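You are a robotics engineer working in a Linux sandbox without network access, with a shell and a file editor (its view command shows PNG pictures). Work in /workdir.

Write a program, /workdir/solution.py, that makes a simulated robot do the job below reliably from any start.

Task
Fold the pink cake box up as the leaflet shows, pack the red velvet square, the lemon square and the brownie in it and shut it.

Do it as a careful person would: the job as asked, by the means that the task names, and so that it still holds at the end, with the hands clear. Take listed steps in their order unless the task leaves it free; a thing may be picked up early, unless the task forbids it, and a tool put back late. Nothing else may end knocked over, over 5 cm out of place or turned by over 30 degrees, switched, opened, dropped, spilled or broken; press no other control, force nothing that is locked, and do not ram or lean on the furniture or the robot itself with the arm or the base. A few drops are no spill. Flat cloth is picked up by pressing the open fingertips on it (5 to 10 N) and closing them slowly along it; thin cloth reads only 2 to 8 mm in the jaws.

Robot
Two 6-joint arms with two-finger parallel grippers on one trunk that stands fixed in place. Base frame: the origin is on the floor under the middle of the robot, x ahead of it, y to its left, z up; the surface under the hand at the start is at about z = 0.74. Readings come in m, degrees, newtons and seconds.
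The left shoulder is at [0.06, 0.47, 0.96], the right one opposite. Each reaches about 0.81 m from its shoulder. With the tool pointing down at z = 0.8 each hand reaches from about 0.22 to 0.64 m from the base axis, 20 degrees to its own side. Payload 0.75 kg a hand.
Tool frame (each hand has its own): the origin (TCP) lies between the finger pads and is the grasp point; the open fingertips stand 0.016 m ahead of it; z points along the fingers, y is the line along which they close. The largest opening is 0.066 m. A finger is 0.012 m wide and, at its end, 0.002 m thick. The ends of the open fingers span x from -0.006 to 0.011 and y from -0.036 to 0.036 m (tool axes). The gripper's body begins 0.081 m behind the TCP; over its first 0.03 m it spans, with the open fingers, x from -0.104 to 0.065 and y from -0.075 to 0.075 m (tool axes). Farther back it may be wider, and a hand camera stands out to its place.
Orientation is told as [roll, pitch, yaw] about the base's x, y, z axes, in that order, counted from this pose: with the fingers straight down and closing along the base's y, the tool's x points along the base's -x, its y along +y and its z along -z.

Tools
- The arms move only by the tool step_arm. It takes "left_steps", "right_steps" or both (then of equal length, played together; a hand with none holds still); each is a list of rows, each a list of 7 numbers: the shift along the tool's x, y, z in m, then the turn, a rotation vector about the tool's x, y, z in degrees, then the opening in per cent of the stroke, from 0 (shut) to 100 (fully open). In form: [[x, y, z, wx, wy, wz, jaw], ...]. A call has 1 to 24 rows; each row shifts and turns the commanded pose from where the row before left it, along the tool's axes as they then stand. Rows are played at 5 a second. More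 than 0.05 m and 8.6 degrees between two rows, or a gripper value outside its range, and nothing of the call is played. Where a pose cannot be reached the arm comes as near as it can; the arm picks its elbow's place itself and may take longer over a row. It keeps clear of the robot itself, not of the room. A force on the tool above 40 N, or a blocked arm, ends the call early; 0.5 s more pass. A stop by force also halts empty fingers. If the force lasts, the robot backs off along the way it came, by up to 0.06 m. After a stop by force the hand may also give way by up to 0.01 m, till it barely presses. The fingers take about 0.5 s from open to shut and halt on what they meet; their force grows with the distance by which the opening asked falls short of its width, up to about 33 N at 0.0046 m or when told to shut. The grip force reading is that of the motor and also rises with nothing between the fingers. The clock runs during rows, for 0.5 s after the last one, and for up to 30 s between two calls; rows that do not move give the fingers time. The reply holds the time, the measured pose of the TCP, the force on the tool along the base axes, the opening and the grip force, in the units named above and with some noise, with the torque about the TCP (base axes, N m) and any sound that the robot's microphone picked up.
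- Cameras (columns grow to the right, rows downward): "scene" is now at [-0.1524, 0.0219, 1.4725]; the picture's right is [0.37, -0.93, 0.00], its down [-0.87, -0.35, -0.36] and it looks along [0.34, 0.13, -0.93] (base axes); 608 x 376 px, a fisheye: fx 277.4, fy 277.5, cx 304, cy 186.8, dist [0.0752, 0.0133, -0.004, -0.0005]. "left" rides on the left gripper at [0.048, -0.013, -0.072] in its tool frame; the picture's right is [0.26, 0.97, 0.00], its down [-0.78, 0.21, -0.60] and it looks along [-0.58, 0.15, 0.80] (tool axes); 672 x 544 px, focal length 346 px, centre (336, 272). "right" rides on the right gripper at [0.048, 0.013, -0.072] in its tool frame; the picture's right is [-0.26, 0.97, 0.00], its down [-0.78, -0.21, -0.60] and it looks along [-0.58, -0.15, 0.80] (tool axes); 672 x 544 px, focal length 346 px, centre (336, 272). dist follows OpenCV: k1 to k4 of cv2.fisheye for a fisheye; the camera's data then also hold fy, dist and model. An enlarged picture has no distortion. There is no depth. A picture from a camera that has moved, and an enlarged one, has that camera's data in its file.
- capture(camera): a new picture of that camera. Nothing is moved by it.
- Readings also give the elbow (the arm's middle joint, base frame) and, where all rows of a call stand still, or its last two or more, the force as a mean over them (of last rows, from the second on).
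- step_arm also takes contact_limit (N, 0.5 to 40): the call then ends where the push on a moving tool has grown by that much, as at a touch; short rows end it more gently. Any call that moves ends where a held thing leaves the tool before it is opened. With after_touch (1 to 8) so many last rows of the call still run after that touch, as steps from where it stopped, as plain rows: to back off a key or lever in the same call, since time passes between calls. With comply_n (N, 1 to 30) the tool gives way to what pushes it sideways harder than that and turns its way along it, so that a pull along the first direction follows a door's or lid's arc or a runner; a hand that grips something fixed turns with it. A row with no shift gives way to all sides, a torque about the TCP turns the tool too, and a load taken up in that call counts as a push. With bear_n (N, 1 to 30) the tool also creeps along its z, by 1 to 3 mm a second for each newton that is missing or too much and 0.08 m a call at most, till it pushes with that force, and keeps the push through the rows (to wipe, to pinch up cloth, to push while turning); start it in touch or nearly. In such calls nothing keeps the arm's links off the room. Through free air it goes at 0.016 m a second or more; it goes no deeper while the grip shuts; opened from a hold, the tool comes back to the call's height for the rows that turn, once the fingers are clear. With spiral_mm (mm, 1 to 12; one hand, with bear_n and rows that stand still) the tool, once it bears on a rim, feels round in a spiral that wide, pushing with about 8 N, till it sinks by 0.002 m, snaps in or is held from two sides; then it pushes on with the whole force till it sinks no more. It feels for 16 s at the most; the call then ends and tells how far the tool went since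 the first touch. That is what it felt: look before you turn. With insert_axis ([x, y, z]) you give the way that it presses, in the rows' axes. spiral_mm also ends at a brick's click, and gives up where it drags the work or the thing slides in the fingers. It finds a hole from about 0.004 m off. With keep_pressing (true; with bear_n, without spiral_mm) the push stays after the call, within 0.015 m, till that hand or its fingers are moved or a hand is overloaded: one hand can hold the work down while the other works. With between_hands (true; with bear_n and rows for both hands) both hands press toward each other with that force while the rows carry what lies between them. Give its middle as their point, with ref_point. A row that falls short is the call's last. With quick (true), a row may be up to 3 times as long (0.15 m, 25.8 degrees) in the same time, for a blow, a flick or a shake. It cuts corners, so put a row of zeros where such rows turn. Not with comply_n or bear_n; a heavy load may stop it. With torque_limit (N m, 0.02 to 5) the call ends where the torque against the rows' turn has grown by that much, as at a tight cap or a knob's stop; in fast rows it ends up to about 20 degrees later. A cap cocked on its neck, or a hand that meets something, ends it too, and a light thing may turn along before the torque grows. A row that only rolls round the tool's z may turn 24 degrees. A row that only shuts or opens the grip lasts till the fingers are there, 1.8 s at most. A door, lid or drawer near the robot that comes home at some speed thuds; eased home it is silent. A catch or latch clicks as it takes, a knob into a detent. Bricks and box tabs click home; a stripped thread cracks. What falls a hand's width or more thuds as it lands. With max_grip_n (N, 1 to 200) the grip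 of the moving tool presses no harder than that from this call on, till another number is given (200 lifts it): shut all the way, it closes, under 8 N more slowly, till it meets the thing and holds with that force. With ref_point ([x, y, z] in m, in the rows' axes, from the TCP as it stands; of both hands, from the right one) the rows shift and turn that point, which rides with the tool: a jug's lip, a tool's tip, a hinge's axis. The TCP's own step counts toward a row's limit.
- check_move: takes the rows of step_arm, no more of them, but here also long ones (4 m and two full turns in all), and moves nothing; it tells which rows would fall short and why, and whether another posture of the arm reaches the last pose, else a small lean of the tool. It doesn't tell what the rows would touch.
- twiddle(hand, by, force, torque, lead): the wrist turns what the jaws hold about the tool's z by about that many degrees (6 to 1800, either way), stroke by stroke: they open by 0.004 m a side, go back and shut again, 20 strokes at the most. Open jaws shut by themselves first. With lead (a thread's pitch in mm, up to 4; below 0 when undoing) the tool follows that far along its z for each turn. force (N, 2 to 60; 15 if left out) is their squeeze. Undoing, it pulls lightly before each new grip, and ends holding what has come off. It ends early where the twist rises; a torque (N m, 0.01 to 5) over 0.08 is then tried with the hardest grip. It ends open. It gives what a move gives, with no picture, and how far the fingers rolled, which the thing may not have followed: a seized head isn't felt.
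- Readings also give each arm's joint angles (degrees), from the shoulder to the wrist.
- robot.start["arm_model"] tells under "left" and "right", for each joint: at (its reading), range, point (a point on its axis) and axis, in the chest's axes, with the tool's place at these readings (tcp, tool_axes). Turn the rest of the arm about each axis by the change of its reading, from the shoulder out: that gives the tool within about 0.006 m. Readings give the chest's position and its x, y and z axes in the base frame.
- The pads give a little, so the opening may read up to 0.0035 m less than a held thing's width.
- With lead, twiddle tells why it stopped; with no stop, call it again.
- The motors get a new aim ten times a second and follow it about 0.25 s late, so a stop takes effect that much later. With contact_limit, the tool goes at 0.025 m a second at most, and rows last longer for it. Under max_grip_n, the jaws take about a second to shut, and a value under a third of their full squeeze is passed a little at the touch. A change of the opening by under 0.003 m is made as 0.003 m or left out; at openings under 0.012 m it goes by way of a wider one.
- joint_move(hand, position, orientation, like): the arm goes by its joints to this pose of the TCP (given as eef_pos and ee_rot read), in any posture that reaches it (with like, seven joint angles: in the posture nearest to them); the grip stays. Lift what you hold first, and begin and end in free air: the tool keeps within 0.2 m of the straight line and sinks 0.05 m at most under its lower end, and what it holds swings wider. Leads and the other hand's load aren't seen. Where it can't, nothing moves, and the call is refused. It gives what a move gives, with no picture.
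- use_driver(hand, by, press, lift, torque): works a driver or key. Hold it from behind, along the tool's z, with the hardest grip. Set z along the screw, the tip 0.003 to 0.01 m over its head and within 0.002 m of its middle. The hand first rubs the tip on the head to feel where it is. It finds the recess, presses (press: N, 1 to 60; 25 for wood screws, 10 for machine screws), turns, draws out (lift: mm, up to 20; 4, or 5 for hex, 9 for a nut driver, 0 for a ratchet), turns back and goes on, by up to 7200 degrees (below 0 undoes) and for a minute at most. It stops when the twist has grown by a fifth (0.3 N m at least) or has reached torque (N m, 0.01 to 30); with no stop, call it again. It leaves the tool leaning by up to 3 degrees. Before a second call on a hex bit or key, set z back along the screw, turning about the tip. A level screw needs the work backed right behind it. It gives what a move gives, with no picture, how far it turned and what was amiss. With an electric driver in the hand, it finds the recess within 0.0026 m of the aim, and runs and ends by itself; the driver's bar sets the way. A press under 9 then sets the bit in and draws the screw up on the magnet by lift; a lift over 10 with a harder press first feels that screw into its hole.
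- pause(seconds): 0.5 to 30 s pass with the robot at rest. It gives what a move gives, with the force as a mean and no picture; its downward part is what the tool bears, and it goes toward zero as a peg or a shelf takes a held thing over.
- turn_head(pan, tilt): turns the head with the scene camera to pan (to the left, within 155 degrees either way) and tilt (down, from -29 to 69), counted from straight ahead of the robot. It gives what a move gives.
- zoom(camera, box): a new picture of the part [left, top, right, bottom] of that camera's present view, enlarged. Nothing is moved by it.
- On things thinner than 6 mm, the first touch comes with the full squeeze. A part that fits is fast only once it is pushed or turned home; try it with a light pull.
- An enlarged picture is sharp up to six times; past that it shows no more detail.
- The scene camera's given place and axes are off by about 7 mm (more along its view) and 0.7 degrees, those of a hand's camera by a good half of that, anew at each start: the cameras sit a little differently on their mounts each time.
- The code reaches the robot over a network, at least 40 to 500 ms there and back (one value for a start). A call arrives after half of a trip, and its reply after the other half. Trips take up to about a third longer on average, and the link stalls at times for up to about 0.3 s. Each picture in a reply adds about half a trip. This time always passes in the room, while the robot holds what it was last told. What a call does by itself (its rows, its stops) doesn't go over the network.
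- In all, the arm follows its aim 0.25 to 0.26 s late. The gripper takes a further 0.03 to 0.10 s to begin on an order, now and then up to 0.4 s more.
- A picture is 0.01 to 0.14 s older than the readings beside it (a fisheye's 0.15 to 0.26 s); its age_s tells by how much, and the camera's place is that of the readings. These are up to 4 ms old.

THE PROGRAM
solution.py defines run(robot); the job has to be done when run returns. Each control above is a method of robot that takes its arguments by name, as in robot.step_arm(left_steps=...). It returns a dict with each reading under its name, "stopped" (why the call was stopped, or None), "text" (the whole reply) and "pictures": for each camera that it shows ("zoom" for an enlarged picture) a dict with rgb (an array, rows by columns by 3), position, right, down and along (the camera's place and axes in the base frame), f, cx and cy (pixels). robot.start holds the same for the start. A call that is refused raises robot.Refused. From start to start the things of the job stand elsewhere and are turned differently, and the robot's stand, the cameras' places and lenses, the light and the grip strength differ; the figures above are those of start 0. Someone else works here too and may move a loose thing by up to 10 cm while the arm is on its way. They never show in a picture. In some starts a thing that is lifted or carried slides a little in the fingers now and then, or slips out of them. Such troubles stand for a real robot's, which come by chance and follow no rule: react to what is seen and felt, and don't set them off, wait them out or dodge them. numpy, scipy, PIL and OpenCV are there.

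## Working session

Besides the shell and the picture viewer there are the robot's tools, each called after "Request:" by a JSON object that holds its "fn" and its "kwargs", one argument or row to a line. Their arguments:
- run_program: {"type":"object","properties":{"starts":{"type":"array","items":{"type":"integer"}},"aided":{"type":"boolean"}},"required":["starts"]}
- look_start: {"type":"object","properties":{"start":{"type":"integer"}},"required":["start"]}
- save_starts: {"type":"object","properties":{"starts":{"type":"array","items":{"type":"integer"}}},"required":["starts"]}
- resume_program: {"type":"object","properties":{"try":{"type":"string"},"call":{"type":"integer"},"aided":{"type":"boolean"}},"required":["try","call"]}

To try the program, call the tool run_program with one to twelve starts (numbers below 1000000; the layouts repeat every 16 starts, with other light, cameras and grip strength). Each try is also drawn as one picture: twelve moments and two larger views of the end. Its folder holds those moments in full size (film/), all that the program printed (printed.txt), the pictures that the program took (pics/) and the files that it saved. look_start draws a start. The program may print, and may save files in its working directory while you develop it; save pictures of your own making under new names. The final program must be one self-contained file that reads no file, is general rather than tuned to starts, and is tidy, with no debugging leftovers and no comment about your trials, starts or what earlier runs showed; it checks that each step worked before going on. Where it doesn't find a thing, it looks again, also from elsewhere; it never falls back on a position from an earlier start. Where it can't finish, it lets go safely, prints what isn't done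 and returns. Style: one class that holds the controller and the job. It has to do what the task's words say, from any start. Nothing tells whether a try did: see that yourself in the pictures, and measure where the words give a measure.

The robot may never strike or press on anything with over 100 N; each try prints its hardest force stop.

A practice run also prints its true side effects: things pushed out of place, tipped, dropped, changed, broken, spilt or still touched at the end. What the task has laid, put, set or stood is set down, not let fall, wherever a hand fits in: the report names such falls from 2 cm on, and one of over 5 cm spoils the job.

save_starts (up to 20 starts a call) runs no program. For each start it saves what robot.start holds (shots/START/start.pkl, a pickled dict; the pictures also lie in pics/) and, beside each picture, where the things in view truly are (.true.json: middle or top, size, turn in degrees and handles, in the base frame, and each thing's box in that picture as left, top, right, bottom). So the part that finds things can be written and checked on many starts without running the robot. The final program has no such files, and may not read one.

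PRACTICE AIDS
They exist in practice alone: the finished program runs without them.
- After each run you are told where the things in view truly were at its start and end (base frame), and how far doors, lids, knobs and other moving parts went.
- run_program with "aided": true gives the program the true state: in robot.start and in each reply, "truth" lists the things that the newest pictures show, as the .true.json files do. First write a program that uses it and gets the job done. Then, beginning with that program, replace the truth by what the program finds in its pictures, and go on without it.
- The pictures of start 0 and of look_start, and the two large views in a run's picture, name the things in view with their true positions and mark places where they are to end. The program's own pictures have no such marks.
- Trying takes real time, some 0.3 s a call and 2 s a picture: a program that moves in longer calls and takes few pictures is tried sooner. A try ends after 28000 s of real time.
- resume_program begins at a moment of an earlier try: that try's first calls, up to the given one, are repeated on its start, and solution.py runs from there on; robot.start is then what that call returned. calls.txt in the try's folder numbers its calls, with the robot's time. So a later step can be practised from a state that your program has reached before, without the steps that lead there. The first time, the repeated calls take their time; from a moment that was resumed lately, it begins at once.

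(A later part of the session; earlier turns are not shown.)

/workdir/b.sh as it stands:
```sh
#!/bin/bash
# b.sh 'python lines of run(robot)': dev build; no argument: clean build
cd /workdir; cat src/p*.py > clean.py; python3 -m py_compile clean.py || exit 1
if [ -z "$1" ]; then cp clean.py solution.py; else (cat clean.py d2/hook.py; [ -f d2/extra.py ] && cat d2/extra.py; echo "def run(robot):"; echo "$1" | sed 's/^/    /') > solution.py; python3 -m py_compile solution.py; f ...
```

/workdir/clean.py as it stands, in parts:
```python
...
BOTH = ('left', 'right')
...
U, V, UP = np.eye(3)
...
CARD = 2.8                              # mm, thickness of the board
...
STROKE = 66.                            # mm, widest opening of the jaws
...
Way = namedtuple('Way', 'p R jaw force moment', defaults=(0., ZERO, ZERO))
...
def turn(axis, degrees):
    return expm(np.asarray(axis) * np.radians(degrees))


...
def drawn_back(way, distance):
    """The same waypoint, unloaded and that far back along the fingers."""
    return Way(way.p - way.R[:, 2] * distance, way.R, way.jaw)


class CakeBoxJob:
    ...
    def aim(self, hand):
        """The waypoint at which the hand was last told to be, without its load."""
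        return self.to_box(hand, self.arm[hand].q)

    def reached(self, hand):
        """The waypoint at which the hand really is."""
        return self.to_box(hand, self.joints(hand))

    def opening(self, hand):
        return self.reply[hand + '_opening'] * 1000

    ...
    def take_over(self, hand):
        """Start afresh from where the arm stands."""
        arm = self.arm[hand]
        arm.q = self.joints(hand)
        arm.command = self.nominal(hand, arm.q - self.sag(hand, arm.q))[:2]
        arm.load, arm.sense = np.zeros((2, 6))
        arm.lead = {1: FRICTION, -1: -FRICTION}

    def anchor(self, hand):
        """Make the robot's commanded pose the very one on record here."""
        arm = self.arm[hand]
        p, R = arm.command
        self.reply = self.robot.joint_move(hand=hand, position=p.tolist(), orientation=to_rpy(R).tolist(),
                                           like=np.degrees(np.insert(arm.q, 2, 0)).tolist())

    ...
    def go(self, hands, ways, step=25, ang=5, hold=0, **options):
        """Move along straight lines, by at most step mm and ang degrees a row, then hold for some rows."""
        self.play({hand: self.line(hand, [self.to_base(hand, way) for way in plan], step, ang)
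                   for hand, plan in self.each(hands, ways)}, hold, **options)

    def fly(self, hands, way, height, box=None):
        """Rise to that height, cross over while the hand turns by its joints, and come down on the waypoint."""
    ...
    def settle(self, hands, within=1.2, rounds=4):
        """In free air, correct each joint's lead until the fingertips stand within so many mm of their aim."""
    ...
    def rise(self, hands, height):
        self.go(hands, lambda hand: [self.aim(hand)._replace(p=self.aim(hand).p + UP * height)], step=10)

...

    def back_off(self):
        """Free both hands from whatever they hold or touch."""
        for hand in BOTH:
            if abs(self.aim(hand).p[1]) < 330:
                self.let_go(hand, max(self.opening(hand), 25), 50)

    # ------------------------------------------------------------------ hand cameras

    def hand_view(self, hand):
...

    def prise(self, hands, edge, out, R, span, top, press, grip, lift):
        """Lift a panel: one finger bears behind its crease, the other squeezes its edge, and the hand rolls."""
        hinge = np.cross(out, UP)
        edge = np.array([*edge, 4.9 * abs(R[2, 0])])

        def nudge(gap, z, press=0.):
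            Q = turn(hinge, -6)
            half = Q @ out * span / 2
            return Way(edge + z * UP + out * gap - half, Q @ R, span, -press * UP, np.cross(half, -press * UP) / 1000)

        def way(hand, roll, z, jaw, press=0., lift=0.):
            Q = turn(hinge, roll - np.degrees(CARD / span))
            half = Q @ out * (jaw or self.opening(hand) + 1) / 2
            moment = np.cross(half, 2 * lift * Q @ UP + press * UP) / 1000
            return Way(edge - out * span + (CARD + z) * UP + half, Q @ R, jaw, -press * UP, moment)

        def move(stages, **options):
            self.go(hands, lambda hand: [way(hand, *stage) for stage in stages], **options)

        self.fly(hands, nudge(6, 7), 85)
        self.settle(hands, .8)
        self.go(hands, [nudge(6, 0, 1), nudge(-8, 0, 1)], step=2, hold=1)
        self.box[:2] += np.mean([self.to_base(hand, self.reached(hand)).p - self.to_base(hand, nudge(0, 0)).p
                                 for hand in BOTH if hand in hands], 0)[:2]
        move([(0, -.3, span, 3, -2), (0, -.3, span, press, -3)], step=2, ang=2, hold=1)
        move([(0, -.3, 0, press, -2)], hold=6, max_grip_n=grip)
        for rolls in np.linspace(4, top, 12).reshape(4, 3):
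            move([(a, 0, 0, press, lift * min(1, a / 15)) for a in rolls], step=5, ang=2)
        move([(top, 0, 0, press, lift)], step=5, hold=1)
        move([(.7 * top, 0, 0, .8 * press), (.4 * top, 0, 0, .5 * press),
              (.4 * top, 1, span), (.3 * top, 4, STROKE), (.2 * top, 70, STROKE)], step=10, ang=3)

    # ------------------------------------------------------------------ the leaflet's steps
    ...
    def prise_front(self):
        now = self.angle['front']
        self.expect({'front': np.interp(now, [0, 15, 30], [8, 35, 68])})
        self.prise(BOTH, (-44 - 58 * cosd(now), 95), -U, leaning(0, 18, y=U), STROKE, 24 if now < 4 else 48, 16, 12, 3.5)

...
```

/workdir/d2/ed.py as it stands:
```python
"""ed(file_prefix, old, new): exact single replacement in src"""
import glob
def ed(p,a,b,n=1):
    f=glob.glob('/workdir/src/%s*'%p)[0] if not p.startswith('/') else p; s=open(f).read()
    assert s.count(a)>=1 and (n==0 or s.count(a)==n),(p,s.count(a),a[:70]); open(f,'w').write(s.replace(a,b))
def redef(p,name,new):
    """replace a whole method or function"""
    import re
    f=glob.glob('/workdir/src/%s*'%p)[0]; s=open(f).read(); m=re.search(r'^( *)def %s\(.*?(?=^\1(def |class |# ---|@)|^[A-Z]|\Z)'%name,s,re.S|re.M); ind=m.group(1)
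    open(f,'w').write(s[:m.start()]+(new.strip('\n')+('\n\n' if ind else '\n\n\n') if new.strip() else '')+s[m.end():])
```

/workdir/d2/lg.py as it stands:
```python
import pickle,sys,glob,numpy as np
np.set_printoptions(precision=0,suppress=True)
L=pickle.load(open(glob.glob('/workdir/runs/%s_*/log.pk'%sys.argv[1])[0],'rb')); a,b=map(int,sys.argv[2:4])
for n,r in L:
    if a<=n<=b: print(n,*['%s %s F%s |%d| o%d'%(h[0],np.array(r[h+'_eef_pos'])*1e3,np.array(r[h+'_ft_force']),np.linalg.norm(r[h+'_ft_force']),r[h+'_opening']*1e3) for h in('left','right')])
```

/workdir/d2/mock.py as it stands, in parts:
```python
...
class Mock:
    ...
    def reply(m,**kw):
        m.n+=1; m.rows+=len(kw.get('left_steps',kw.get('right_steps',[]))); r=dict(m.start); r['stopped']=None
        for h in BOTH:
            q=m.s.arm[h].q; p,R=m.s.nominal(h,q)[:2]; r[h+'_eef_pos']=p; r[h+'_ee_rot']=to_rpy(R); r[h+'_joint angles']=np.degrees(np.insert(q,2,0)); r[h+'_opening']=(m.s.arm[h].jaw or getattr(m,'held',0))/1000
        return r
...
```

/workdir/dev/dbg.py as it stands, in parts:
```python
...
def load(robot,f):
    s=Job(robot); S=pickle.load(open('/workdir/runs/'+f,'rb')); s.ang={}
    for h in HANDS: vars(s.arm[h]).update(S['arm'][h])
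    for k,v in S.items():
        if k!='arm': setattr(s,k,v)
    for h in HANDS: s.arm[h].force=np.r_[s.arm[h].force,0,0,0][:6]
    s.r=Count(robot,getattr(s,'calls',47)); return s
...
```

```bash
cd /workdir && cat > /tmp/e.py <<'EOF'
exec(open('d2/ed.py').read())
redef('p4','prise','''
    def prise(self, hands, edge, out, R, span, top, press, grip, lift):
        """Lift a panel: one finger bears behind its crease, the other squeezes its edge, and the hand rolls."""
        hinge = np.cross(out, UP)
        edge = np.array([*edge, 4.9 * abs(R[2, 0])])

        def nudge(gap, z):
            Q = turn(hinge, -6)
            return Way(edge + z * UP + out * gap - Q @ out * span / 2, Q @ R, span)

        def way(hand, roll, z, jaw, press=0., lift=0.):
            now, width = self.reached(hand), self.opening(hand) + 1
            heel = (now.p - edge) @ out - abs(now.R[:, 1] @ out) * width / 2
            Q = turn(hinge, roll - np.degrees(CARD / span))
            half = Q @ out * (jaw or width) / 2
            moment = np.cross(half, 2 * lift * Q @ UP + press * UP) / 1000
            return Way(edge + out * heel + (CARD + z) * UP + half, Q @ R, jaw, -press * UP, moment)

        def move(stages, **options):
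            self.go(hands, lambda hand: [way(hand, *stage) for stage in stages], **options)

        self.fly(hands, nudge(6, 7), 85)
        self.settle(hands, .8)
        self.go(hands, [nudge(6, .5), nudge(-7, .5)], step=2, hold=1)
        move([(0, -.3, span, 3, -2), (0, -.3, span, press, -3)], step=2, ang=2, hold=1)
        move([(0, -.3, 0, press, -2)], hold=6, max_grip_n=grip)
        for rolls in np.linspace(4, top, 12).reshape(4, 3):
            move([(a, 0, 0, press, lift * min(1, a / 15)) for a in rolls], step=5, ang=2)
        move([(top, 0, 0, press, lift)], step=5, hold=1)
        move([(.7 * top, 0, 0, .8 * press), (.4 * top, 0, 0, .5 * press),
              (.4 * top, 1, span), (.3 * top, 4, STROKE), (.2 * top, 70, STROKE)], step=10, ang=3)
''')
redef('p2','back_off','''
    def back_off(self):
        """Free the hands that are at work from whatever they hold or touch."""
        hands = [hand for hand in BOTH if abs(self.aim(hand).p[1]) < 330]
        if hands:
            self.go(hands, lambda hand: [self.aim(hand)._replace(jaw=min(self.opening(hand) + 22, STROKE))], hold=4)
            self.go(hands, lambda hand: [drawn_back(self.aim(hand), 50)], step=10)
''')
ed('p4',"24 if now < 4 else 48, 16, 12, 3.5)","24 if now < 4 else 48, 14, 12, 3.5)")
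EOF
python3 /tmp/e.py; python3 d2/mock.py prise_front prise_wing prise_side slide_blank;  ./b.sh "s=begin(robot,'054/49'); s.limit=9; s.watch('roll_back',2); play(s,'raise_front','raise_back')" && echo ok
```

```text
   prise_front:879 table 11
   prise_front:879 table 11
rows 644
ok
```

Request:
{"fn": "resume_program", "kwargs": {
  "try": "054_start7",
  "call": 49,
  "aided": true
}}

```text
start 7: the program ran to its end; ended at 271 s after 116 calls; force stops 2, the hardest at 40 N; side effects: none; picture: runs/058_start7/film.png
truly, at the start (base frame, m): pink cake box middle [0.347, -0.011, 0.741], turned -82.0 degrees; red velvet square middle [0.338, 0.334, 0.755], turned 145.0 degrees; pink cake box inside top [0.351, -0.011, 0.743], turned -82.0 degrees; lemon square middle [0.418, 0.264, 0.754], turned 124.0 degrees; brownie middle [0.433, -0.307, 0.752], turned -84.0 degrees; pink cake box front wall middle [0.275, -0.021, 0.741], turned to -0.0 degrees (shut 90.0, open 0.0); pink cake box right front ear middle [0.294, -0.144, 0.741], turned to -0.0 degrees (shut 90.0, open 0.0); pink cake box right outer wall middle [0.367, -0.147, 0.741], turned to -0.0 degrees (shut 90.0, open 0.0); pink cake box right wall top middle [0.371, -0.179, 0.741], turned to -0.0 degrees (shut 90.0, open 0.0); pink cake box back wall middle [0.42, -0.001, 0.741], turned to -0.0 degrees (shut 90.0, open 0.0); pink cake box right back ear middle [0.436, -0.124, 0.741], turned to 0.0 degrees (shut 90.0, open 0.0); pink cake box left front ear middle [0.259, 0.101, 0.741], turned to -0.0 degrees (shut 90.0, open 0.0); pink cake box right inner wall middle [0.376, -0.211, 0.741], turned to 0.0 degrees (shut 90.0, open 0.0); pink cake box left outer wall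 middle [0.328, 0.125, 0.741], turned to -0.0 degrees (shut 90.0, open 0.0); pink cake box left back ear middle [0.401, 0.121, 0.741], turned to 0.0 degrees (shut 90.0, open 0.0); pink cake box lid middle [0.491, 0.009, 0.741], turned to -0.0 degrees (shut 90.0, open 0.0)
truly, at the end (base frame, m): pink cake box middle [0.374, 0.002, 0.742], turned -89.0 degrees; red velvet square middle [0.338, 0.334, 0.755], turned 145.0 degrees; pink cake box inside top [0.378, 0.003, 0.743], turned -89.0 degrees; lemon square middle [0.418, 0.264, 0.754], turned 124.0 degrees; brownie middle [0.433, -0.307, 0.752], turned -84.0 degrees; butter cube middle [0.315, -0.433, 0.757], turned -85.0 degrees; butter plate middle [0.315, -0.46, 0.744], turned -90.0 degrees; butter cube middle [0.315, -0.487, 0.757], turned -94.0 degrees; creaming paddle middle [0.445, -0.46, 0.786], turned 0.0 degrees; push pop lid middle [0.43, 0.473, 0.754], turned -90.0 degrees; pink cake box left inner wall middle [0.371, 0.204, 0.742], turned to -0.0 degrees (shut 90.0, open 0.0); pink cake box right inner wall middle [0.377, -0.199, 0.742], turned to 0.0 degrees (shut 90.0, open 0.0); push pop lid middle [0.52, 0.473, 0.754], turned -90.0 degrees; pink cake box left wall top middle [0.371, 0.172, 0.742], turned to -0.0 degrees (shut 90.0, open 0.0); swirl-topped sponge middle [0.437, 0.572, 0.766], turned -90.0 degrees; pink cake box right wall top middle [0.377, -0.167, 0.742], turned to -0.0 degrees (shut 90.0, open 0.0)
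truly, parts that move: pink cake box front wall turns from 90 (shut) to 0 (open) degrees: -0 at the start, -0.2 to 12.2 on the way, 0 at the end; pink cake box right front ear turns from 90 (shut) to 0 (open) degrees: -0 at the start, -0.6 to 0.3 on the way, 0 at the end; pink cake box right outer wall turns from 90 (shut) to 0 (open) degrees: -0 at the start, -0 to -0 on the way, 0 at the end; pink cake box right wall top turns from 90 (shut) to 0 (open) degrees: -0 at the start, -0 to -0 on the way, -0 at the end; pink cake box back wall turns from 90 (shut) to 0 (open) degrees: -0 at the start, -0 to -0 on the way, 0 at the end; pink cake box right back ear turns from 90 (shut) to 0 (open) degrees: 0 at the start, 0 to 0.2 on the way, 0.2 at the end; pink cake box left front ear turns from 90 (shut) to 0 (open) degrees: -0 at the start, -0.1 to 0.1 on the way, 0 at the end; pink cake box right inner wall turns from 90 (shut) to 0 (open) degrees: 0 at the start, 0 to 0 on the way, 0 at the end
#57 slide_blank |  | -3,-3,2 
#75 prise_front STOP#68(stopped in row 1 (left hand)) |  | -8,-7,5 
prise_front: the arm was stopped: stopped in row 11 (right hand): the force on the tool passed its limit at 40 N (the readings are from after the stop); the commanded pose is now the measured one
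#87 prise_front STOP#81(stopped in row 11 (right han) |  | -8,-7,5 
#105 prise_front STOP#98(stopped in row 3 (left hand)) |  | -28,-10,1 
#116 slide_blank |  | 2,-4,1 
#134 prise_front STOP#127(stopped in row 3 (right hand) |  | -16,-7,-4 
#145 slide_blank |  | 1,0,0 
prise_front: the arm was stopped: stopped in row 8 (left hand): the force on the tool passed its limit at 40 N (the readings are from after the stop); the commanded pose is now the measured one
#165 prise_front STOP#159(stopped in row 8 (left hand)) |  | 0,2,0 
NOT DONE: the front wall is not up 
end #165 sim 270s real 202s cpu 8s
```

```bash
cd /workdir && python3 d2/lg.py 058 60 104; python3 d2/lg.py 058 121 132;  python3 d2/lg.py 058 150 160; grep -n "^ *\(68\|98\|127\)\b" runs/058_start7/calls.txt | cut -c1-250
```

```text
60 l [291.  92. 770.] F[  6.  -9. -10.] |14| o65 r [ 295. -101.  771.] F[-6. -9.  4.] |10| o65
61 l [290.  95. 770.] F[ 4. -9. -8.] |13| o65 r [ 295. -101.  771.] F[-5. -8.  4.] |10| o65
62 l [290.  95. 770.] F[ 5. -8. -8.] |12| o65 r [ 296. -101.  773.] F[ 8.  8. -8.] |14| o65
63 l [302.  95. 764.] F[-8.  8.  4.] |12| o65 r [ 305. -102.  764.] F[-9. -9.  7.] |14| o65
64 l [301.  96. 761.] F[-2.  4. 15.] |15| o65 r [ 306. -103.  761.] F[-3. -1. 14.] |14| o65
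65 l [297.  98. 761.] F[ 7. -6.  6.] |11| o53 r [ 302. -103.  762.] F[2. 5. 7.] |9| o54
66 l [299.  98. 765.] F[-5. 10. 20.] |22| o53 r [ 304. -105.  765.] F[-7. -6. 18.] |20| o52
67 l [301.  98. 768.] F[-6.  9. 20.] |22| o53 r [ 306. -105.  766.] F[-7. -3. 19.] |20| o52
68 l [304.  98. 765.] F[ 4. -4. -1.] |5| o29 r [ 310. -107.  764.] F[ 5.  4. -0.] |6| o30
71 l [306.  99. 763.] F[-14.   9.  33.] |36| o0 r [ 316. -109.  759.] F[-9. -7. 29.] |31| o0
72 l [306.  99. 763.] F[-1. -2. 22.] |22| o0 r [ 320. -109.  759.] F[-11.  -6.  28.] |31| o0
73 l [264.  96. 824.] F[-1.  1. -9.] |9| o65 r [ 279. -107.  824.] F[-1. -2. -9.] |9| o65
74 l [329. 374. 912.] F[-1.  0. -8.] |8| o65 r [ 333. -372.  914.] F[-2.  0. -8.] |8| o65
76 l [275.  96. 762.] F[-7. 16. 23.] |29| o65 r [ 290. -116.  763.] F[2. 1. 8.] |8| o65
77 l [280.  88. 767.] F[-3.  5. -3.] |6| o65 r [ 292. -113.  764.] F[-2. -3. -4.] |5| o65
78 l [280.  88. 767.] F[-3.  5. -4.] |7| o65 r [ 294. -109.  768.] F[-4. -4. -8.] |9| o65
79 l [280.  88. 767.] F[-3.  3. -7.] |8| o65 r [ 294. -108.  770.] F[ 8. 10. -7.] |14| o65
80 l [280.  89. 767.] F[-1.  1. -9.] |9| o65 r [ 294. -110.  771.] F[ 8. 11. -6.] |15| o65
81 l [282.  87. 762.] F[-0.  0.  4.] |4| o65 r [ 293. -112.  763.] F[ 0. -0.  5.] |5| o65
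84 l [282.  87. 762.] F[-0. -0.  6.] |6| o65 r [ 293. -112.  763.] F[-1.  0.  6.] |5| o65
85 l [273. 106. 800.] F[  6. -11.  -8.] |14| o65 r [ 288. -131.  801.] F[ 7.  9. -6.] |12| o65
86 l [331. 373. 913.] F[  0.   0. -10.] |9| o65 r [ 333. -373.  913.] F[-1.  1. -9.] |9| o65
88 l [275.  97. 762.] F[-7. 14. 17.] |22| o65 r [ 289. -113.  763.] F[ 2. -1. 12.] |12| o65
89 l [280.  89. 767.] F[-3.  5. -2.] |6| o65 r [ 291. -112.  764.] F[-1.  1. -4.] |4| o65
90 l [281.  87. 768.] F[-3.  5. -3.] |6| o65 r [ 293. -112.  766.] F[-2. -3. -8.] |9| o65
91 l [280.  88. 768.] F[-4.  4. -5.] |7| o65 r [ 294. -110.  770.] F[-0.  1. -9.] |8| o65
92 l [281.  88. 768.] F[ 5. -8. -5.] |10| o65 r [ 294. -108.  771.] F[-2. -3. -8.] |9| o65
93 l [281.  88. 762.] F[-15.  10.  22.] |28| o65 r [ 296. -109.  763.] F[-22. -19.  20.] |35| o65
94 l [282.  88. 761.] F[ 1.  1. 30.] |29| o65 r [ 296. -109.  761.] F[-6. -3. 19.] |19| o65
95 l [282.  88. 761.] F[ 2.  2. 28.] |27| o56 r [ 294. -113.  761.] F[7. 9. 4.] |12| o53
96 l [284.  88. 765.] F[-5.  5. 22.] |23| o56 r [ 297. -114.  763.] F[-7. -8. 22.] |24| o53
97 l [286.  88. 768.] F[-6.  6. 23.] |24| o55 r [ 299. -114.  765.] F[-9. -7. 23.] |25| o53
98 l [295.  90. 766.] F[ 4. -3. -1.] |5| o14 r [ 306. -116.  761.] F[ 6.  4. -1.] |7| o12
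101 l [296.  91. 763.] F[-15.  11.  35.] |39| o0 r [ 308. -117.  759.] F[-15. -12.  33.] |38| o0
102 l [296.  91. 763.] F[-15.  11.  35.] |39| o0 r [ 308. -117.  759.] F[-13. -11.  35.] |38| o0
103 l [254.  89. 824.] F[-1.  2. -8.] |8| o65 r [ 267. -115.  827.] F[ 4.  3. -6.] |8| o65
104 l [330. 373. 912.] F[-0. -1. -9.] |8| o65 r [ 332. -374.  912.] F[ -0.  -1. -10.] |10| o65
121 l [298.  96. 770.] F[ 2. -0. -7.] |7| o65 r [ 295. -102.  769.] F[ -7. -11.   3.] |13| o65
122 l [307.  95. 763.] F[-8.  8.  6.] |12| o65 r [ 303. -101.  763.] F[-13. -10.   8.] |17| o65
123 l [309.  95. 761.] F[-2.  2. 15.] |15| o65 r [ 304. -102.  762.] F[-1. -2. 15.] |15| o65
124 l [308.  95. 761.] F[-4.  2. 21.] |21| o62 r [ 302. -103.  762.] F[7. 9. 4.] |12| o57
125 l [308.  95. 766.] F[-6.  2. 16.] |16| o57 r [ 304. -106.  764.] F[-6. -7. 19.] |21| o53
126 l [309.  95. 768.] F[-5.  2. 16.] |16| o55 r [ 306. -106.  766.] F[-6. -7. 20.] |22| o53
127 l [316.  99. 765.] F[ 5. -3. -0.] |6| o10 r [ 309. -109.  762.] F[ 3.  2. -1.] |4| o17
130 l [317. 100. 763.] F[-15.  11.  34.] |38| o0 r [ 311. -109.  759.] F[-15. -11.  34.] |39| o0
131 l [317. 100. 763.] F[-6.  3. 35.] |35| o0 r [ 311. -109.  759.] F[-14. -11.  34.] |38| o0
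132 l [275.  99. 825.] F[-1.  2. -9.] |9| o65 r [ 270. -108.  825.] F[-1. -2. -8.] |8| o65
150 l [299. 100. 771.] F[ 2. -4. -8.] |8| o65 r [296. -94. 772.] F[ 4.  5. -9.] |11| o65
151 l [310. 102. 764.] F[-9.  9.  4.] |13| o65 r [309. -95. 765.] F[ -8. -10.   4.] |13| o65
152 l [310. 102. 761.] F[-4.  3. 18.] |18| o65 r [311. -95. 762.] F[-5. -2. 17.] |17| o65
153 l [308. 103. 761.] F[ 9. -7.  7.] |13| o59 r [311. -96. 762.] F[-5. -3. 18.] |19| o64
154 l [309. 102. 766.] F[-7.  5. 20.] |21| o55 r [312. -97. 765.] F[-7. -5. 19.] |21| o60
155 l [310. 102. 768.] F[-6.  5. 17.] |19| o54 r [313. -98. 766.] F[-9. -3. 18.] |20| o56
156 l [316. 105. 766.] F[-1. -0. 12.] |12| o23 r [ 319. -103.  761.] F[3. 4. 9.] |10| o17
157 l [320. 105. 763.] F[-7.  4. 17.] |18| o0 r [ 321. -104.  758.] F[-14.  -9.  22.] |26| o2
158 l [321. 105. 763.] F[-16.  12.  26.] |32| o0 r [ 321. -104.  758.] F[-11.  -8.  25.] |28| o2
159 l [319. 103. 765.] F[-6.  5.  1.] |7| o16 r [ 319. -102.  766.] F[-10. -11.   5.] |15| o33
68:68 92.5 s step_arm
98:98 147.6 s step_arm
127:127 201.6 s step_arm
```

```bash
cd /workdir && grep -n -B3 -A12 "joint_move" dev/core.py dev/model.py | head -80; sed -n 66,73p runs/058_start7/calls.txt
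```

```text
dev/core.py-59-    def sag(s,h,q): return np.radians([0,-2.4,-.6,-1,-1,0])*s.levers(h,q)+np.radians([0,-.72,-.2,0,0,0])
dev/core.py-60-    def jm(s,h,p,R):
dev/core.py-61-        a=s.arm[h]; ori=R2rpy(R).round(3); p=np.round(p,5)
dev/core.py:62:        s.last=s.r.joint_move(hand=h,position=p.tolist(),orientation=ori.tolist()); a.cmd=(np.array(p),rpy2R(ori)); a.q=s.joints(h); a.dir=np.zeros(6)
dev/core.py-63-    def line(s,h,wps,step,ang):
dev/core.py-64-        a=s.arm[h]; p,R=s.aim(h); q=a.q; jaw=a.jaw; f=a.force; out=[]
dev/core.py-65-        for w in wps:
dev/core.py-66-            P,Q=np.asarray(w[0],float),w[1]; J=w[2] if len(w)>2 else jaw; F=w[3] if len(w)>3 else f; r=logm(R.T@Q)
dev/core.py-67-            n=max(1,int(np.ceil(max(np.linalg.norm(P-p)/step,np.degrees(np.linalg.norm(r))/ang)-.01)))
dev/core.py-68-            for k in range(1,n+1):
dev/core.py-69-                q,e=s.ik(h,p+(P-p)*k/n,R@expm(r*k/n),q)
dev/core.py-70-                if e>.003: raise RuntimeError(f'unreachable {h} {e:.3f} {np.degrees(q).round(0)}')
dev/core.py-71-                out.append((q,jaw+(J-jaw)*k/n,f+(F-f)*k/n))
dev/core.py-72-            p,R,jaw,f=P,Q,J,F
dev/core.py-73-        return out
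dev/core.py-74-    def rows(s,h,path):
66 90.0 s step_arm
67 91.3 s step_arm
68 92.5 s step_arm
69 93.4 s joint_move
70 94.2 s joint_move
71 96.1 s step_arm
72 97.2 s step_arm
73 101.5 s step_arm
```

```bash
cd /workdir && cat > d2/extra.py <<'EOF'
def test(s):
    def show(t): print(t,*[(np.array(s.reply[h+'_eef_pos'])*1e3, s.arm[h].command[0]*1e3) for h in BOTH])
    s.rise(BOTH,1); show('rest')
    s.anchor('left'); show('anchor L'); print(s.reply['text'][:300])
    s.rise(BOTH,1); show('rise')
    s.anchor('right'); show('anchor R')
    s.rise(BOTH,1); show('rise')
    s.rise(BOTH,20); s.rise(BOTH,-20); show('updown')
    for h in BOTH: s.anchor(h)
    s.rise(BOTH,20); s.rise(BOTH,-20); show('updown')
    for h in BOTH:
        p,R=s.arm[h].command; s.arm[h].command=(p+UP*.04,R); s.anchor(h)
    show('anchor up'); s.rise(BOTH,20); s.rise(BOTH,-20); show('updown')
EOF
./b.sh "s=begin(robot,'054/49'); s.rest(); test(s)"
```

```text
(no output)
```

Request:
{"fn": "resume_program", "kwargs": {
  "try": "054_start7",
  "call": 49,
  "aided": true
}}

```text
start 7: the program ran to its end; ended at 73 s after 16 calls; force stops 0; side effects: none; picture: runs/059_start7/film.png
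truly, at the start (base frame, m): pink cake box middle [0.347, -0.011, 0.741], turned -82.0 degrees; red velvet square middle [0.338, 0.334, 0.755], turned 145.0 degrees; pink cake box inside top [0.351, -0.011, 0.743], turned -82.0 degrees; lemon square middle [0.418, 0.264, 0.754], turned 124.0 degrees; brownie middle [0.433, -0.307, 0.752], turned -84.0 degrees; pink cake box front wall middle [0.275, -0.021, 0.741], turned to -0.0 degrees (shut 90.0, open 0.0); pink cake box right front ear middle [0.294, -0.144, 0.741], turned to -0.0 degrees (shut 90.0, open 0.0); pink cake box right outer wall middle [0.367, -0.147, 0.741], turned to -0.0 degrees (shut 90.0, open 0.0); pink cake box right wall top middle [0.371, -0.179, 0.741], turned to -0.0 degrees (shut 90.0, open 0.0); pink cake box back wall middle [0.42, -0.001, 0.741], turned to -0.0 degrees (shut 90.0, open 0.0); pink cake box right back ear middle [0.436, -0.124, 0.741], turned to 0.0 degrees (shut 90.0, open 0.0); pink cake box left front ear middle [0.259, 0.101, 0.741], turned to -0.0 degrees (shut 90.0, open 0.0); pink cake box right inner wall middle [0.376, -0.211, 0.741], turned to 0.0 degrees (shut 90.0, open 0.0); pink cake box left outer wall middle [0.328, 0.125, 0.741], turned to -0.0 degrees (shut 90.0, open 0.0); pink cake box left back ear middle [0.401, 0.121, 0.741], turned to 0.0 degrees (shut 90.0, open 0.0); pink cake box lid middle [0.491, 0.009, 0.741], turned to -0.0 degrees (shut 90.0, open 0.0)
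truly, at the end (base frame, m): pink cake box middle [0.347, -0.011, 0.741], turned -82.0 degrees; red velvet square middle [0.338, 0.334, 0.755], turned 145.0 degrees; pink cake box inside top [0.351, -0.011, 0.743], turned -82.0 degrees; lemon square middle [0.418, 0.264, 0.754], turned 124.0 degrees; brownie middle [0.433, -0.307, 0.752], turned -84.0 degrees; butter cube middle [0.315, -0.433, 0.757], turned -85.0 degrees; butter plate middle [0.315, -0.46, 0.744], turned -90.0 degrees; butter cube middle [0.315, -0.487, 0.757], turned -94.0 degrees; creaming paddle middle [0.445, -0.46, 0.786], turned 0.0 degrees; push pop lid middle [0.43, 0.473, 0.754], turned -90.0 degrees; pink cake box right inner wall middle [0.376, -0.211, 0.741], turned to 0.0 degrees (shut 90.0, open 0.0); pink cake box left inner wall middle [0.319, 0.188, 0.741], turned to -0.0 degrees (shut 90.0, open 0.0); pink cake box right wall top middle [0.371, -0.179, 0.741], turned to -0.0 degrees (shut 90.0, open 0.0); push pop lid middle [0.52, 0.473, 0.754], turned -90.0 degrees; swirl-topped sponge middle [0.437, 0.572, 0.766], turned -90.0 degrees; pink cake box left wall top middle [0.324, 0.157, 0.741], turned to -0.0 degrees (shut 90.0, open 0.0)
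truly, parts that move: pink cake box front wall turns from 90 (shut) to 0 (open) degrees: -0 at the start, -0 to -0 on the way, -0 at the end; pink cake box right front ear turns from 90 (shut) to 0 (open) degrees: -0 at the start, -0 to -0 on the way, -0 at the end; pink cake box right outer wall turns from 90 (shut) to 0 (open) degrees: -0 at the start, -0 to -0 on the way, -0 at the end; pink cake box right wall top turns from 90 (shut) to 0 (open) degrees: -0 at the start, -0 to -0 on the way, -0 at the end; pink cake box back wall turns from 90 (shut) to 0 (open) degrees: -0 at the start, -0 to -0 on the way, -0 at the end; pink cake box right back ear turns from 90 (shut) to 0 (open) degrees: 0 at the start, 0 to 0 on the way, 0 at the end; pink cake box left front ear turns from 90 (shut) to 0 (open) degrees: -0 at the start, -0 to -0 on the way, -0 at the end; pink cake box right inner wall turns from 90 (shut) to 0 (open) degrees: 0 at the start, 0 to 0 on the way, 0 at the end
rest (array([330. , 370.2, 920.5]), array([334.5, 370.5, 928.7])) (array([ 334.2, -373.3,  920.2]), array([ 339.2, -373.3,  928.1]))
anchor L (array([330.5, 371.1, 921. ]), array([334.5, 370.5, 928.7])) (array([ 334.4, -373.3,  920.5]), array([ 339.2, -373.3,  928.1]))
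time: 60.3
left_eef_pos: [0.3305, 0.3711, 0.921]
left_ee_rot: [-6.5, 0.8, 1.1]
left_ft_force: [-2.8, 1.2, -5.7]
left_ft_torque: [-0.09, -0.16, 0.03]
left_opening: 0.0659
left_grip_force: 0.1
left_joint angles: [15.6, -7.3, 0.0, 126.4, 7.5, 60.0, 13.0]
left_elbow: [0.0798, 0.4639, 1.2651]
right_eef_p
rise (array([330.3, 371.2, 921.2]), array([334.5, 370.5, 929.7])) (array([ 334.3, -373.2,  920.9]), array([ 339.2, -373.3,  929.1]))
anchor R (array([330.5, 371.2, 921.5]), array([334.5, 370.5, 929.7])) (array([ 335. , -374.3,  921. ]), array([ 339.2, -373.3,  929.1]))
rise (array([330.1, 371.3, 921.6]), array([334.4, 370.5, 930.7])) (array([ 334.7, -374.4,  921.3]), array([ 339.1, -373.3,  930.1]))
updown (array([329.6, 371.7, 918.6]), array([330.3, 371.7, 917.2])) (array([ 333.9, -373.7,  917.4]), array([ 334.4, -373.6,  916. ]))
updown (array([331.3, 372.4, 918.6]), array([330.3, 371.7, 917.2])) (array([ 334.6, -373.8,  916.8]), array([ 334.4, -373.6,  916. ]))
anchor up (array([326.7, 372.5, 945.9]), array([330.3, 371.7, 957.2])) (array([ 330.9, -374.9,  943.4]), array([ 334.4, -373.6,  956. ]))
updown (array([331. , 372.7, 919.2]), array([330.3, 371.7, 917.2])) (array([ 335.1, -373.9,  917. ]), array([ 334.4, -373.6,  916. ]))
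```

```bash
cd /workdir && cat > d2/extra.py <<'EOF'
def test(s):
    def show(t): print(t,s.reply['stopped'],*[(np.array(s.reply[h+'_eef_pos'])*1e3, s.arm[h].command[0]*1e3, s.reply[h+'_ft_force']) for h in BOTH])
    print(s.reply['text'][-400:])
    for h in BOTH: s.take_over(h); s.arm[h].jaw=0
    show('stop')
    for h in BOTH: s.anchor(h); show('anchor '+h); print(s.reply['text'][-200:])
    s.rise(BOTH,1); show('rise')
    s.rise(BOTH,30); show('rise')
    for h in BOTH: s.anchor(h); show('anchor '+h)
EOF
./b.sh "s=begin(robot,'058/57'); test(s)"
```

```text
(no output)
```

Request:
{"fn": "resume_program", "kwargs": {
  "try": "058_start7",
  "call": 68,
  "aided": true
}}

```text
start 7: the program ran to its end; ended at 98 s after 6 calls; force stops 0; side effects: none; picture: runs/060_start7/film.png
truly, at the start (base frame, m): pink cake box middle [0.347, -0.011, 0.741], turned -82.0 degrees; red velvet square middle [0.338, 0.334, 0.755], turned 145.0 degrees; pink cake box inside top [0.351, -0.011, 0.743], turned -82.0 degrees; lemon square middle [0.418, 0.264, 0.754], turned 124.0 degrees; brownie middle [0.433, -0.307, 0.752], turned -84.0 degrees; pink cake box front wall middle [0.275, -0.021, 0.741], turned to -0.0 degrees (shut 90.0, open 0.0); pink cake box right front ear middle [0.294, -0.144, 0.741], turned to -0.0 degrees (shut 90.0, open 0.0); pink cake box right outer wall middle [0.367, -0.147, 0.741], turned to -0.0 degrees (shut 90.0, open 0.0); pink cake box right wall top middle [0.371, -0.179, 0.741], turned to -0.0 degrees (shut 90.0, open 0.0); pink cake box back wall middle [0.42, -0.001, 0.741], turned to -0.0 degrees (shut 90.0, open 0.0); pink cake box right back ear middle [0.436, -0.124, 0.741], turned to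 0.0 degrees (shut 90.0, open 0.0); pink cake box left front ear middle [0.259, 0.101, 0.741], turned to -0.0 degrees (shut 90.0, open 0.0); pink cake box right inner wall middle [0.376, -0.211, 0.741], turned to 0.0 degrees (shut 90.0, open 0.0); pink cake box left outer wall middle [0.328, 0.125, 0.741], turned to -0.0 degrees (shut 90.0, open 0.0); pink cake box left back ear middle [0.401, 0.121, 0.741], turned to 0.0 degrees (shut 90.0, open 0.0); pink cake box lid middle [0.491, 0.009, 0.741], turned to -0.0 degrees (shut 90.0, open 0.0)
truly, at the end (base frame, m): pink cake box middle [0.363, -0.006, 0.742], turned -85.0 degrees; red velvet square middle [0.338, 0.334, 0.755], turned 145.0 degrees; pink cake box inside top [0.367, -0.006, 0.743], turned -85.0 degrees; lemon square middle [0.418, 0.264, 0.754], turned 124.0 degrees; brownie middle [0.433, -0.307, 0.752], turned -84.0 degrees; pink cake box left front ear middle [0.281, 0.11, 0.742], turned to 0.0 degrees (shut 90.0, open 0.0); pink cake box right front ear middle [0.304, -0.136, 0.742], turned to 0.0 degrees (shut 90.0, open 0.0); pink cake box left outer wall middle [0.35, 0.13, 0.742], turned to 0.0 degrees (shut 90.0, open 0.0); pink cake box right outer wall middle [0.376, -0.143, 0.742], turned to 0.0 degrees (shut 90.0, open 0.0); pink cake box left wall top middle [0.347, 0.163, 0.742], turned to 0.0 degrees (shut 90.0, open 0.0); pink cake box left inner wall middle [0.344, 0.194, 0.742], turned to 0.0 degrees (shut 90.0, open 0.0); pink cake box front wall middle [0.291, -0.013, 0.742], turned to 0.0 degrees (shut 90.0, open 0.0); pink cake box right inner wall middle [0.382, -0.207, 0.742], turned to 0.0 degrees (shut 90.0, open 0.0); pink cake box left back ear middle [0.423, 0.123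, 0.742], turned to 0.2 degrees (shut 90.0, open 0.0); pink cake box back wall middle [0.436, 0.0, 0.742], turned to -0.0 degrees (shut 90.0, open 0.0); pink cake box left lid wing middle [0.495, 0.124, 0.742], turned to 0.0 degrees (shut 90.0, open 0.0)
truly, parts that move: pink cake box front wall turns from 90 (shut) to 0 (open) degrees: -0 at the start, -0 to 11.7 on the way, 0 at the end; pink cake box right front ear turns from 90 (shut) to 0 (open) degrees: -0 at the start, -0 to -0 on the way, 0 at the end; pink cake box right outer wall turns from 90 (shut) to 0 (open) degrees: -0 at the start, -0 to -0 on the way, 0 at the end; pink cake box right wall top turns from 90 (shut) to 0 (open) degrees: -0 at the start, -0 to -0 on the way, 0 at the end; pink cake box back wall turns from 90 (shut) to 0 (open) degrees: -0 at the start, -0 to -0 on the way, -0 at the end; pink cake box right back ear turns from 90 (shut) to 0 (open) degrees: 0 at the start, 0 to 0.1 on the way, 0.1 at the end; pink cake box left front ear turns from 90 (shut) to 0 (open) degrees: -0 at the start, -0 to -0 on the way, 0 at the end; pink cake box right inner wall turns from 90 (shut) to 0 (open) degrees: 0 at the start, 0 to 0 on the way, 0 at the end

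right_elbow: [0.207, -0.3109, 1.176]
left joints allow a turn about the tool's z of: [110.0, -230.0]
right joints allow a turn about the tool's z of: [240.0, -110.0]
chest position: [0.0, 0.0001, 0.9599]
chest axes: [[1.0, 0.0, 0.0], [0.0, 1.0, 0.0], [0.0, 0.0, 1.0]]
head pan, tilt: [-0.1, 49.9]
stopped in row 1 (left hand): the held thing left the tool; the commanded pose is now the measured one
stop stopped in row 1 (left hand): the held thing left the tool; the commanded pose is now the measured one (array([303.8,  98.5, 765.2]), array([304. ,  98.2, 767. ]), [4.2, -3.2, -0.1]) (array([ 309.9, -107.1,  764.5]), array([ 310.2, -106.7,  766.3]), [4.2, 4.3, 0.5])
anchor left None (array([304. ,  98.8, 765. ]), array([304. ,  98.2, 767. ]), [-0.8, 1.0, 3.4]) (array([ 309.6, -106.9,  764.6]), array([ 310.2, -106.7,  766.3]), [3.9, 3.7, -0.2])
, 0.0, 104.2, 29.6, 40.3, -63.9]
right_elbow: [0.207, -0.3109, 1.176]
chest position: [0.0, 0.0001, 0.9599]
chest axes: [[1.0, 0.0, 0.0], [0.0, 1.0, 0.0], [0.0, 0.0, 1.0]]
head pan, tilt: [-0.1, 49.9]
anchor right None (array([303.5,  98.5, 765. ]), array([304. ,  98.2, 767. ]), [1.8, -3.2, 3.7]) (array([ 309.2, -107.8,  763.8]), array([ 310.2, -106.7,  766.3]), [-2.8, -3.1, 3.5])
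, 0.0, 104.2, 29.4, 40.4, -63.8]
right_elbow: [0.208, -0.311, 1.1762]
chest position: [0.0, 0.0001, 0.9599]
chest axes: [[1.0, 0.0, 0.0], [0.0, 1.0, 0.0], [0.0, 0.0, 1.0]]
head pan, tilt: [-0.1, 49.9]
rise None (array([302.4, 100.4, 764.3]), array([305.7,  96.3, 775.6]), [1.9, -2.5, -2.4]) (array([ 309. , -108.4,  763.6]), array([ 311.9, -104.9,  774.9]), [6.8, 7.4, -2.9])
rise None (array([299.9, 102.8, 786.4]), array([306.8,  94.8, 807.4]), [-0.5, 0.5, -8.7]) (array([ 306.6, -111.7,  785.9]), array([ 313.4, -103.4,  806.6]), [-0.9, -1.5, -8.0])
anchor left None (array([300.1, 102.6, 786.9]), array([306.8,  94.8, 807.4]), [0.5, -0.1, -8.7]) (array([ 306.7, -111.6,  786.2]), array([ 313.4, -103.4,  806.6]), [-0.5, 0.1, -8.4])
anchor right None (array([300.5, 102.4, 787.1]), array([306.8,  94.8, 807.4]), [-0.1, -0.5, -7.7]) (array([ 306.9, -111.5,  786.6]), array([ 313.4, -103.4,  806.6]), [-3.4, -2.6, -7.1])
```

```bash
cd /workdir && python3 - <<'EOF'
import pickle,glob,numpy as np
np.set_printoptions(precision=2,suppress=True)
for f in ['054_start7/s049','054_start7/s075','054_start7/s123','055_start7/s083','055_start7/s117']:
    S=pickle.load(open('runs/'+f+'.pkl','rb'))
    for h,a in S['arm'].items(): print(f,h,np.degrees(a.lead[1]),np.degrees(a.lead[-1]))
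for h,a in S['arm'].items(): print(np.degrees(a.errors[:6]),a.errors[6:12]*1e3,np.degrees(a.errors[12:]))
EOF
grep -n "FRIC\|fric" dev/core.py | head
```

```text
054_start7/s049 left [0.12 0.44 0.33 0.35 0.38 0.15] [-0.03 -1.45 -0.51  0.32 -0.16 -0.15]
054_start7/s049 right [ 0.11  0.56  0.4  -0.09  0.21  0.15] [-0.2  -1.38 -0.52 -0.46 -0.38 -0.32]
054_start7/s075 left [0.01 0.49 0.64 1.3  0.14 0.15] [-0.12 -1.68 -0.21  0.32 -0.09 -0.96]
054_start7/s075 right [ 0.09  0.74  0.33 -0.86 -0.14  0.61] [-0.07 -1.38 -0.43 -0.3  -0.23  0.14]
054_start7/s123 left [0.13 0.77 0.2  0.68 0.4  0.22] [-0.11 -1.36 -0.76 -0.03  0.11 -0.4 ]
054_start7/s123 right [-0.15  0.59  0.05 -0.48 -0.14  0.95] [-0.28 -1.44 -0.45 -1.27 -0.04  0.06]
055_start7/s083 left [0.18 0.86 0.01 0.52 0.38 0.15] [-0.02 -1.74 -0.59  0.19  0.28 -0.23]
055_start7/s083 right [-0.07  0.5   0.29 -0.32  0.03  0.57] [-0.3  -1.41 -0.29 -0.73 -0.07  0.1 ]
055_start7/s117 left [ 0.41  0.58 -0.45  1.12  0.38  0.15] [-0.22 -1.62 -0.46  0.5   0.18 -0.69]
055_start7/s117 right [ 0.13  0.47  0.14 -0.95  0.28  0.57] [-0.18 -1.6  -0.74 -0.38 -0.12  0.35]
[ 0.83  0.1   0.06 -1.57 -0.62  0.16] [ 0.76 -0.18  1.51 -0.7  -0.62  0.55] [-0.07 -0.03 -0.06 -0.  ]
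[-0.29  0.23 -0.01  0.65  0.87 -3.58] [ 0.71 -0.11  2.15  0.62  0.77  1.48] [-0.06 -0.25  0.07 -0.14]
```

```bash
cd /workdir && sed -n 20,110p dev/core.py
```

```text
STIFF=np.array([70,200,260,12,40,10.])
NCAL=16
CALSD=np.r_[np.radians([1,1,1,2,2,3]),[.003]*3,[.001]*3,np.radians([1,2,5,5])]
class Core:
    def __init__(s,robot):
        s.r=robot; s.last=robot.start; s.arm={}
        for h in HANDS:
            m=robot.start['arm_model'][h]; c=np.array(robot.start['chest position'])
            a=s.arm[h]=NS(q0=np.radians(np.array(m['at'])[IDX]),lim=np.radians(np.array(m['range'])[IDX]),pt=np.array(m['point'])[IDX]+c,
                ax=np.array([unit(m['axis'][i]) for i in IDX]),tcp=np.array(m['tcp'])+c,R=ortho(np.array(m['tool_axes']).T),
                cal=np.zeros(NCAL),force=np.zeros(6),jaw=100.,dir=np.zeros(6),cam=None,
                ff={1:np.radians([.14,1.0,.4,.15,.2,.15]),-1:-np.radians([.14,1.0,.4,.15,.2,.15])})
            a.q=s.joints(h); a.cmd=s.fk(h,a.q)[:2]
    def fk(s,h,q):
        a=s.arm[h]; R=np.eye(3); t=np.zeros(3); P=np.empty((6,3)); A=np.empty((6,3))
        for i in range(6):
            P[i]=R@a.pt[i]+t; A[i]=R@a.ax[i]; R=R@expm(a.ax[i]*(q[i]-a.q0[i])); t=P[i]-R@a.pt[i]
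        return R@a.tcp+t,R@a.R,P,A
    def levers(s,h,q):
        p,R,P,A=s.fk(h,q); M=np.array([P[4]]*3+[p-.09*R[:,2]]*3)-P
        return A[:,0]*M[:,1]-A[:,1]*M[:,0]
    def true(s,h,q,cal=None):
        c=s.arm[h].cal if cal is None else cal
        p,R,P,A=s.fk(h,q+c[:6]+np.r_[0,c[12:16],0]*s.levers(h,q))
        return p+R@(c[6:9]+TIP)+c[9:12],R,P,A
    def ik(s,h,p,R,q,model=None):
        a=s.arm[h]; q=np.array(q,float); model=model or s.true
        for it in range(40):
            t,Q,P,A=model(h,q); e=np.r_[p-t,.2*logm(R@Q.T)]
            if np.linalg.norm(e)<3e-5: break
            J=np.vstack([np.cross(A,t-P).T,.2*A.T]); d=np.linalg.solve(J.T@J+2e-5*np.eye(6),J.T@e)
            q=np.clip(q+d*min(1,.3/np.abs(d).max()),a.lim[:,0]+.04,a.lim[:,1]-.04)
        return q,np.linalg.norm(e)
    def joints(s,h):
        q=np.radians(np.array(s.last[h+'_joint angles'])[IDX]); p,R,P,A=s.fk(h,q)
        J=np.vstack([np.cross(A,p-P).T/1e-4,A.T/5e-4]); e=np.r_[(s.last[h+'_eef_pos']-p)/1e-4,logm(rpy2R(s.last[h+'_ee_rot'])@R.T)/5e-4]
        return q+np.linalg.solve(J.T@J+np.eye(6)/5e-4**2,J.T@e)
    def tip(s,h): return s.true(h,s.joints(h))[:2]
    def aim(s,h): return s.true(h,s.arm[h].q)[:2]
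    def sag(s,h,q): return np.radians([0,-2.4,-.6,-1,-1,0])*s.levers(h,q)+np.radians([0,-.72,-.2,0,0,0])
    def jm(s,h,p,R):
        a=s.arm[h]; ori=R2rpy(R).round(3); p=np.round(p,5)
        s.last=s.r.joint_move(hand=h,position=p.tolist(),orientation=ori.tolist()); a.cmd=(np.array(p),rpy2R(ori)); a.q=s.joints(h); a.dir=np.zeros(6)
    def line(s,h,wps,step,ang):
        a=s.arm[h]; p,R=s.aim(h); q=a.q; jaw=a.jaw; f=a.force; out=[]
        for w in wps:
            P,Q=np.asarray(w[0],float),w[1]; J=w[2] if len(w)>2 else jaw; F=w[3] if len(w)>3 else f; r=logm(R.T@Q)
            n=max(1,int(np.ceil(max(np.linalg.norm(P-p)/step,np.degrees(np.linalg.norm(r))/ang)-.01)))
            for k in range(1,n+1):
                q,e=s.ik(h,p+(P-p)*k/n,R@expm(r*k/n),q)
                if e>.003: raise RuntimeError(f'unreachable {h} {e:.3f} {np.degrees(q).round(0)}')
                out.append((q,jaw+(J-jaw)*k/n,f+(F-f)*k/n))
            p,R,jaw,f=P,Q,J,F
        return out
    def rows(s,h,path):
        a=s.arm[h]; out=[]
        for q,jaw,*f in path:
            a.force=f[0] if f else a.force; dq=q-a.q; a.dir=np.where(np.abs(dq)>np.radians(.03),np.sign(dq),a.dir); a.q=q; a.jaw=jaw
            t,_,P,A=s.true(h,q); push=(np.cross(A,t-P)@a.force[:3]+A@a.force[3:])/STIFF
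            p,R=s.fk(h,q+push-s.sag(h,q)+a.ff[1]*(a.dir>0)+a.ff[-1]*(a.dir<0))[:2]; c,C=a.cmd
            d=C.T@(p-c); w=logm(C.T@R); k=min(1,.0495/(np.linalg.norm(d)+1e-9),.149/(np.linalg.norm(w)+1e-9))
            row=np.round(np.r_[d*k,np.degrees(w*k),jaw],5); out.append(row.tolist()); a.cmd=(c+C@row[:3],C@expm(np.radians(row[3:6])))
        return out
    def play(s,paths,hold=0,**kw):
        n=max(map(len,paths.values()))+hold
        R={h:s.rows(h,p+[p[-1]]*(n-len(p))) for h,p in paths.items()}
        for k in range(0,n,24):
            s.last=s.r.step_arm(**{h+'_steps':v[k:k+24] for h,v in R.items()},**kw)
            if s.last.get('heard'): print('  HEARD',s.last['heard'])
            if s.last['stopped']:
                print('STOP',s.last['stopped'][:60],'k',k,*[(h,s.inB(s.tip(h)[0]),s.last[h+'_ft_force'],s.last[h+'_opening']) for h in paths])
                for h in HANDS: a=s.arm[h]; a.q=s.joints(h); a.cmd=s.fk(h,a.q-s.sag(h,a.q))[:2]; a.force=np.zeros(6)
                if 'left the tool' not in s.last['stopped']: raise RuntimeError('stopped')
                for h in HANDS: s.resync(h)
                return
    def resync(s,h):
        a=s.arm[h]; q=a.q; s.jm(h,*s.fk(h,q-s.sag(h,q))[:2]); a.q=q; a.ff={d:d*np.radians([.14,1.0,.4,.15,.2,.15]) for d in(1,-1)}
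    def go(s,left=None,right=None,step=.025,ang=5,hold=0,**kw):
        s.play({h:s.line(h,w,step,ang) for h,w in zip(HANDS,(left,right)) if w},hold,**kw)
    def settle(s,*hands,tol=.0012,n=4):
        for it in range(n):
            paths={}
            for h in hands:
                a=s.arm[h]; q=s.joints(h); e=a.q-q
                if np.linalg.norm(s.true(h,q)[0]-s.aim(h)[0])<tol: continue
                big=np.abs(e)>np.radians([.04,.04,.06,.12,.12,.3])
                for d in(1,-1): a.ff[d]=a.ff[d]+np.clip(e,-.01,.01)*(a.dir==d)*big*.8
                a.dir=np.where(big,np.sign(e),a.dir); paths[h]=[(a.q,a.jaw)]
            if not paths: break
            s.play(paths,1)
    def err(s,h): return ((s.tip(h)[0]-s.aim(h)[0])*1000).round(1)
```

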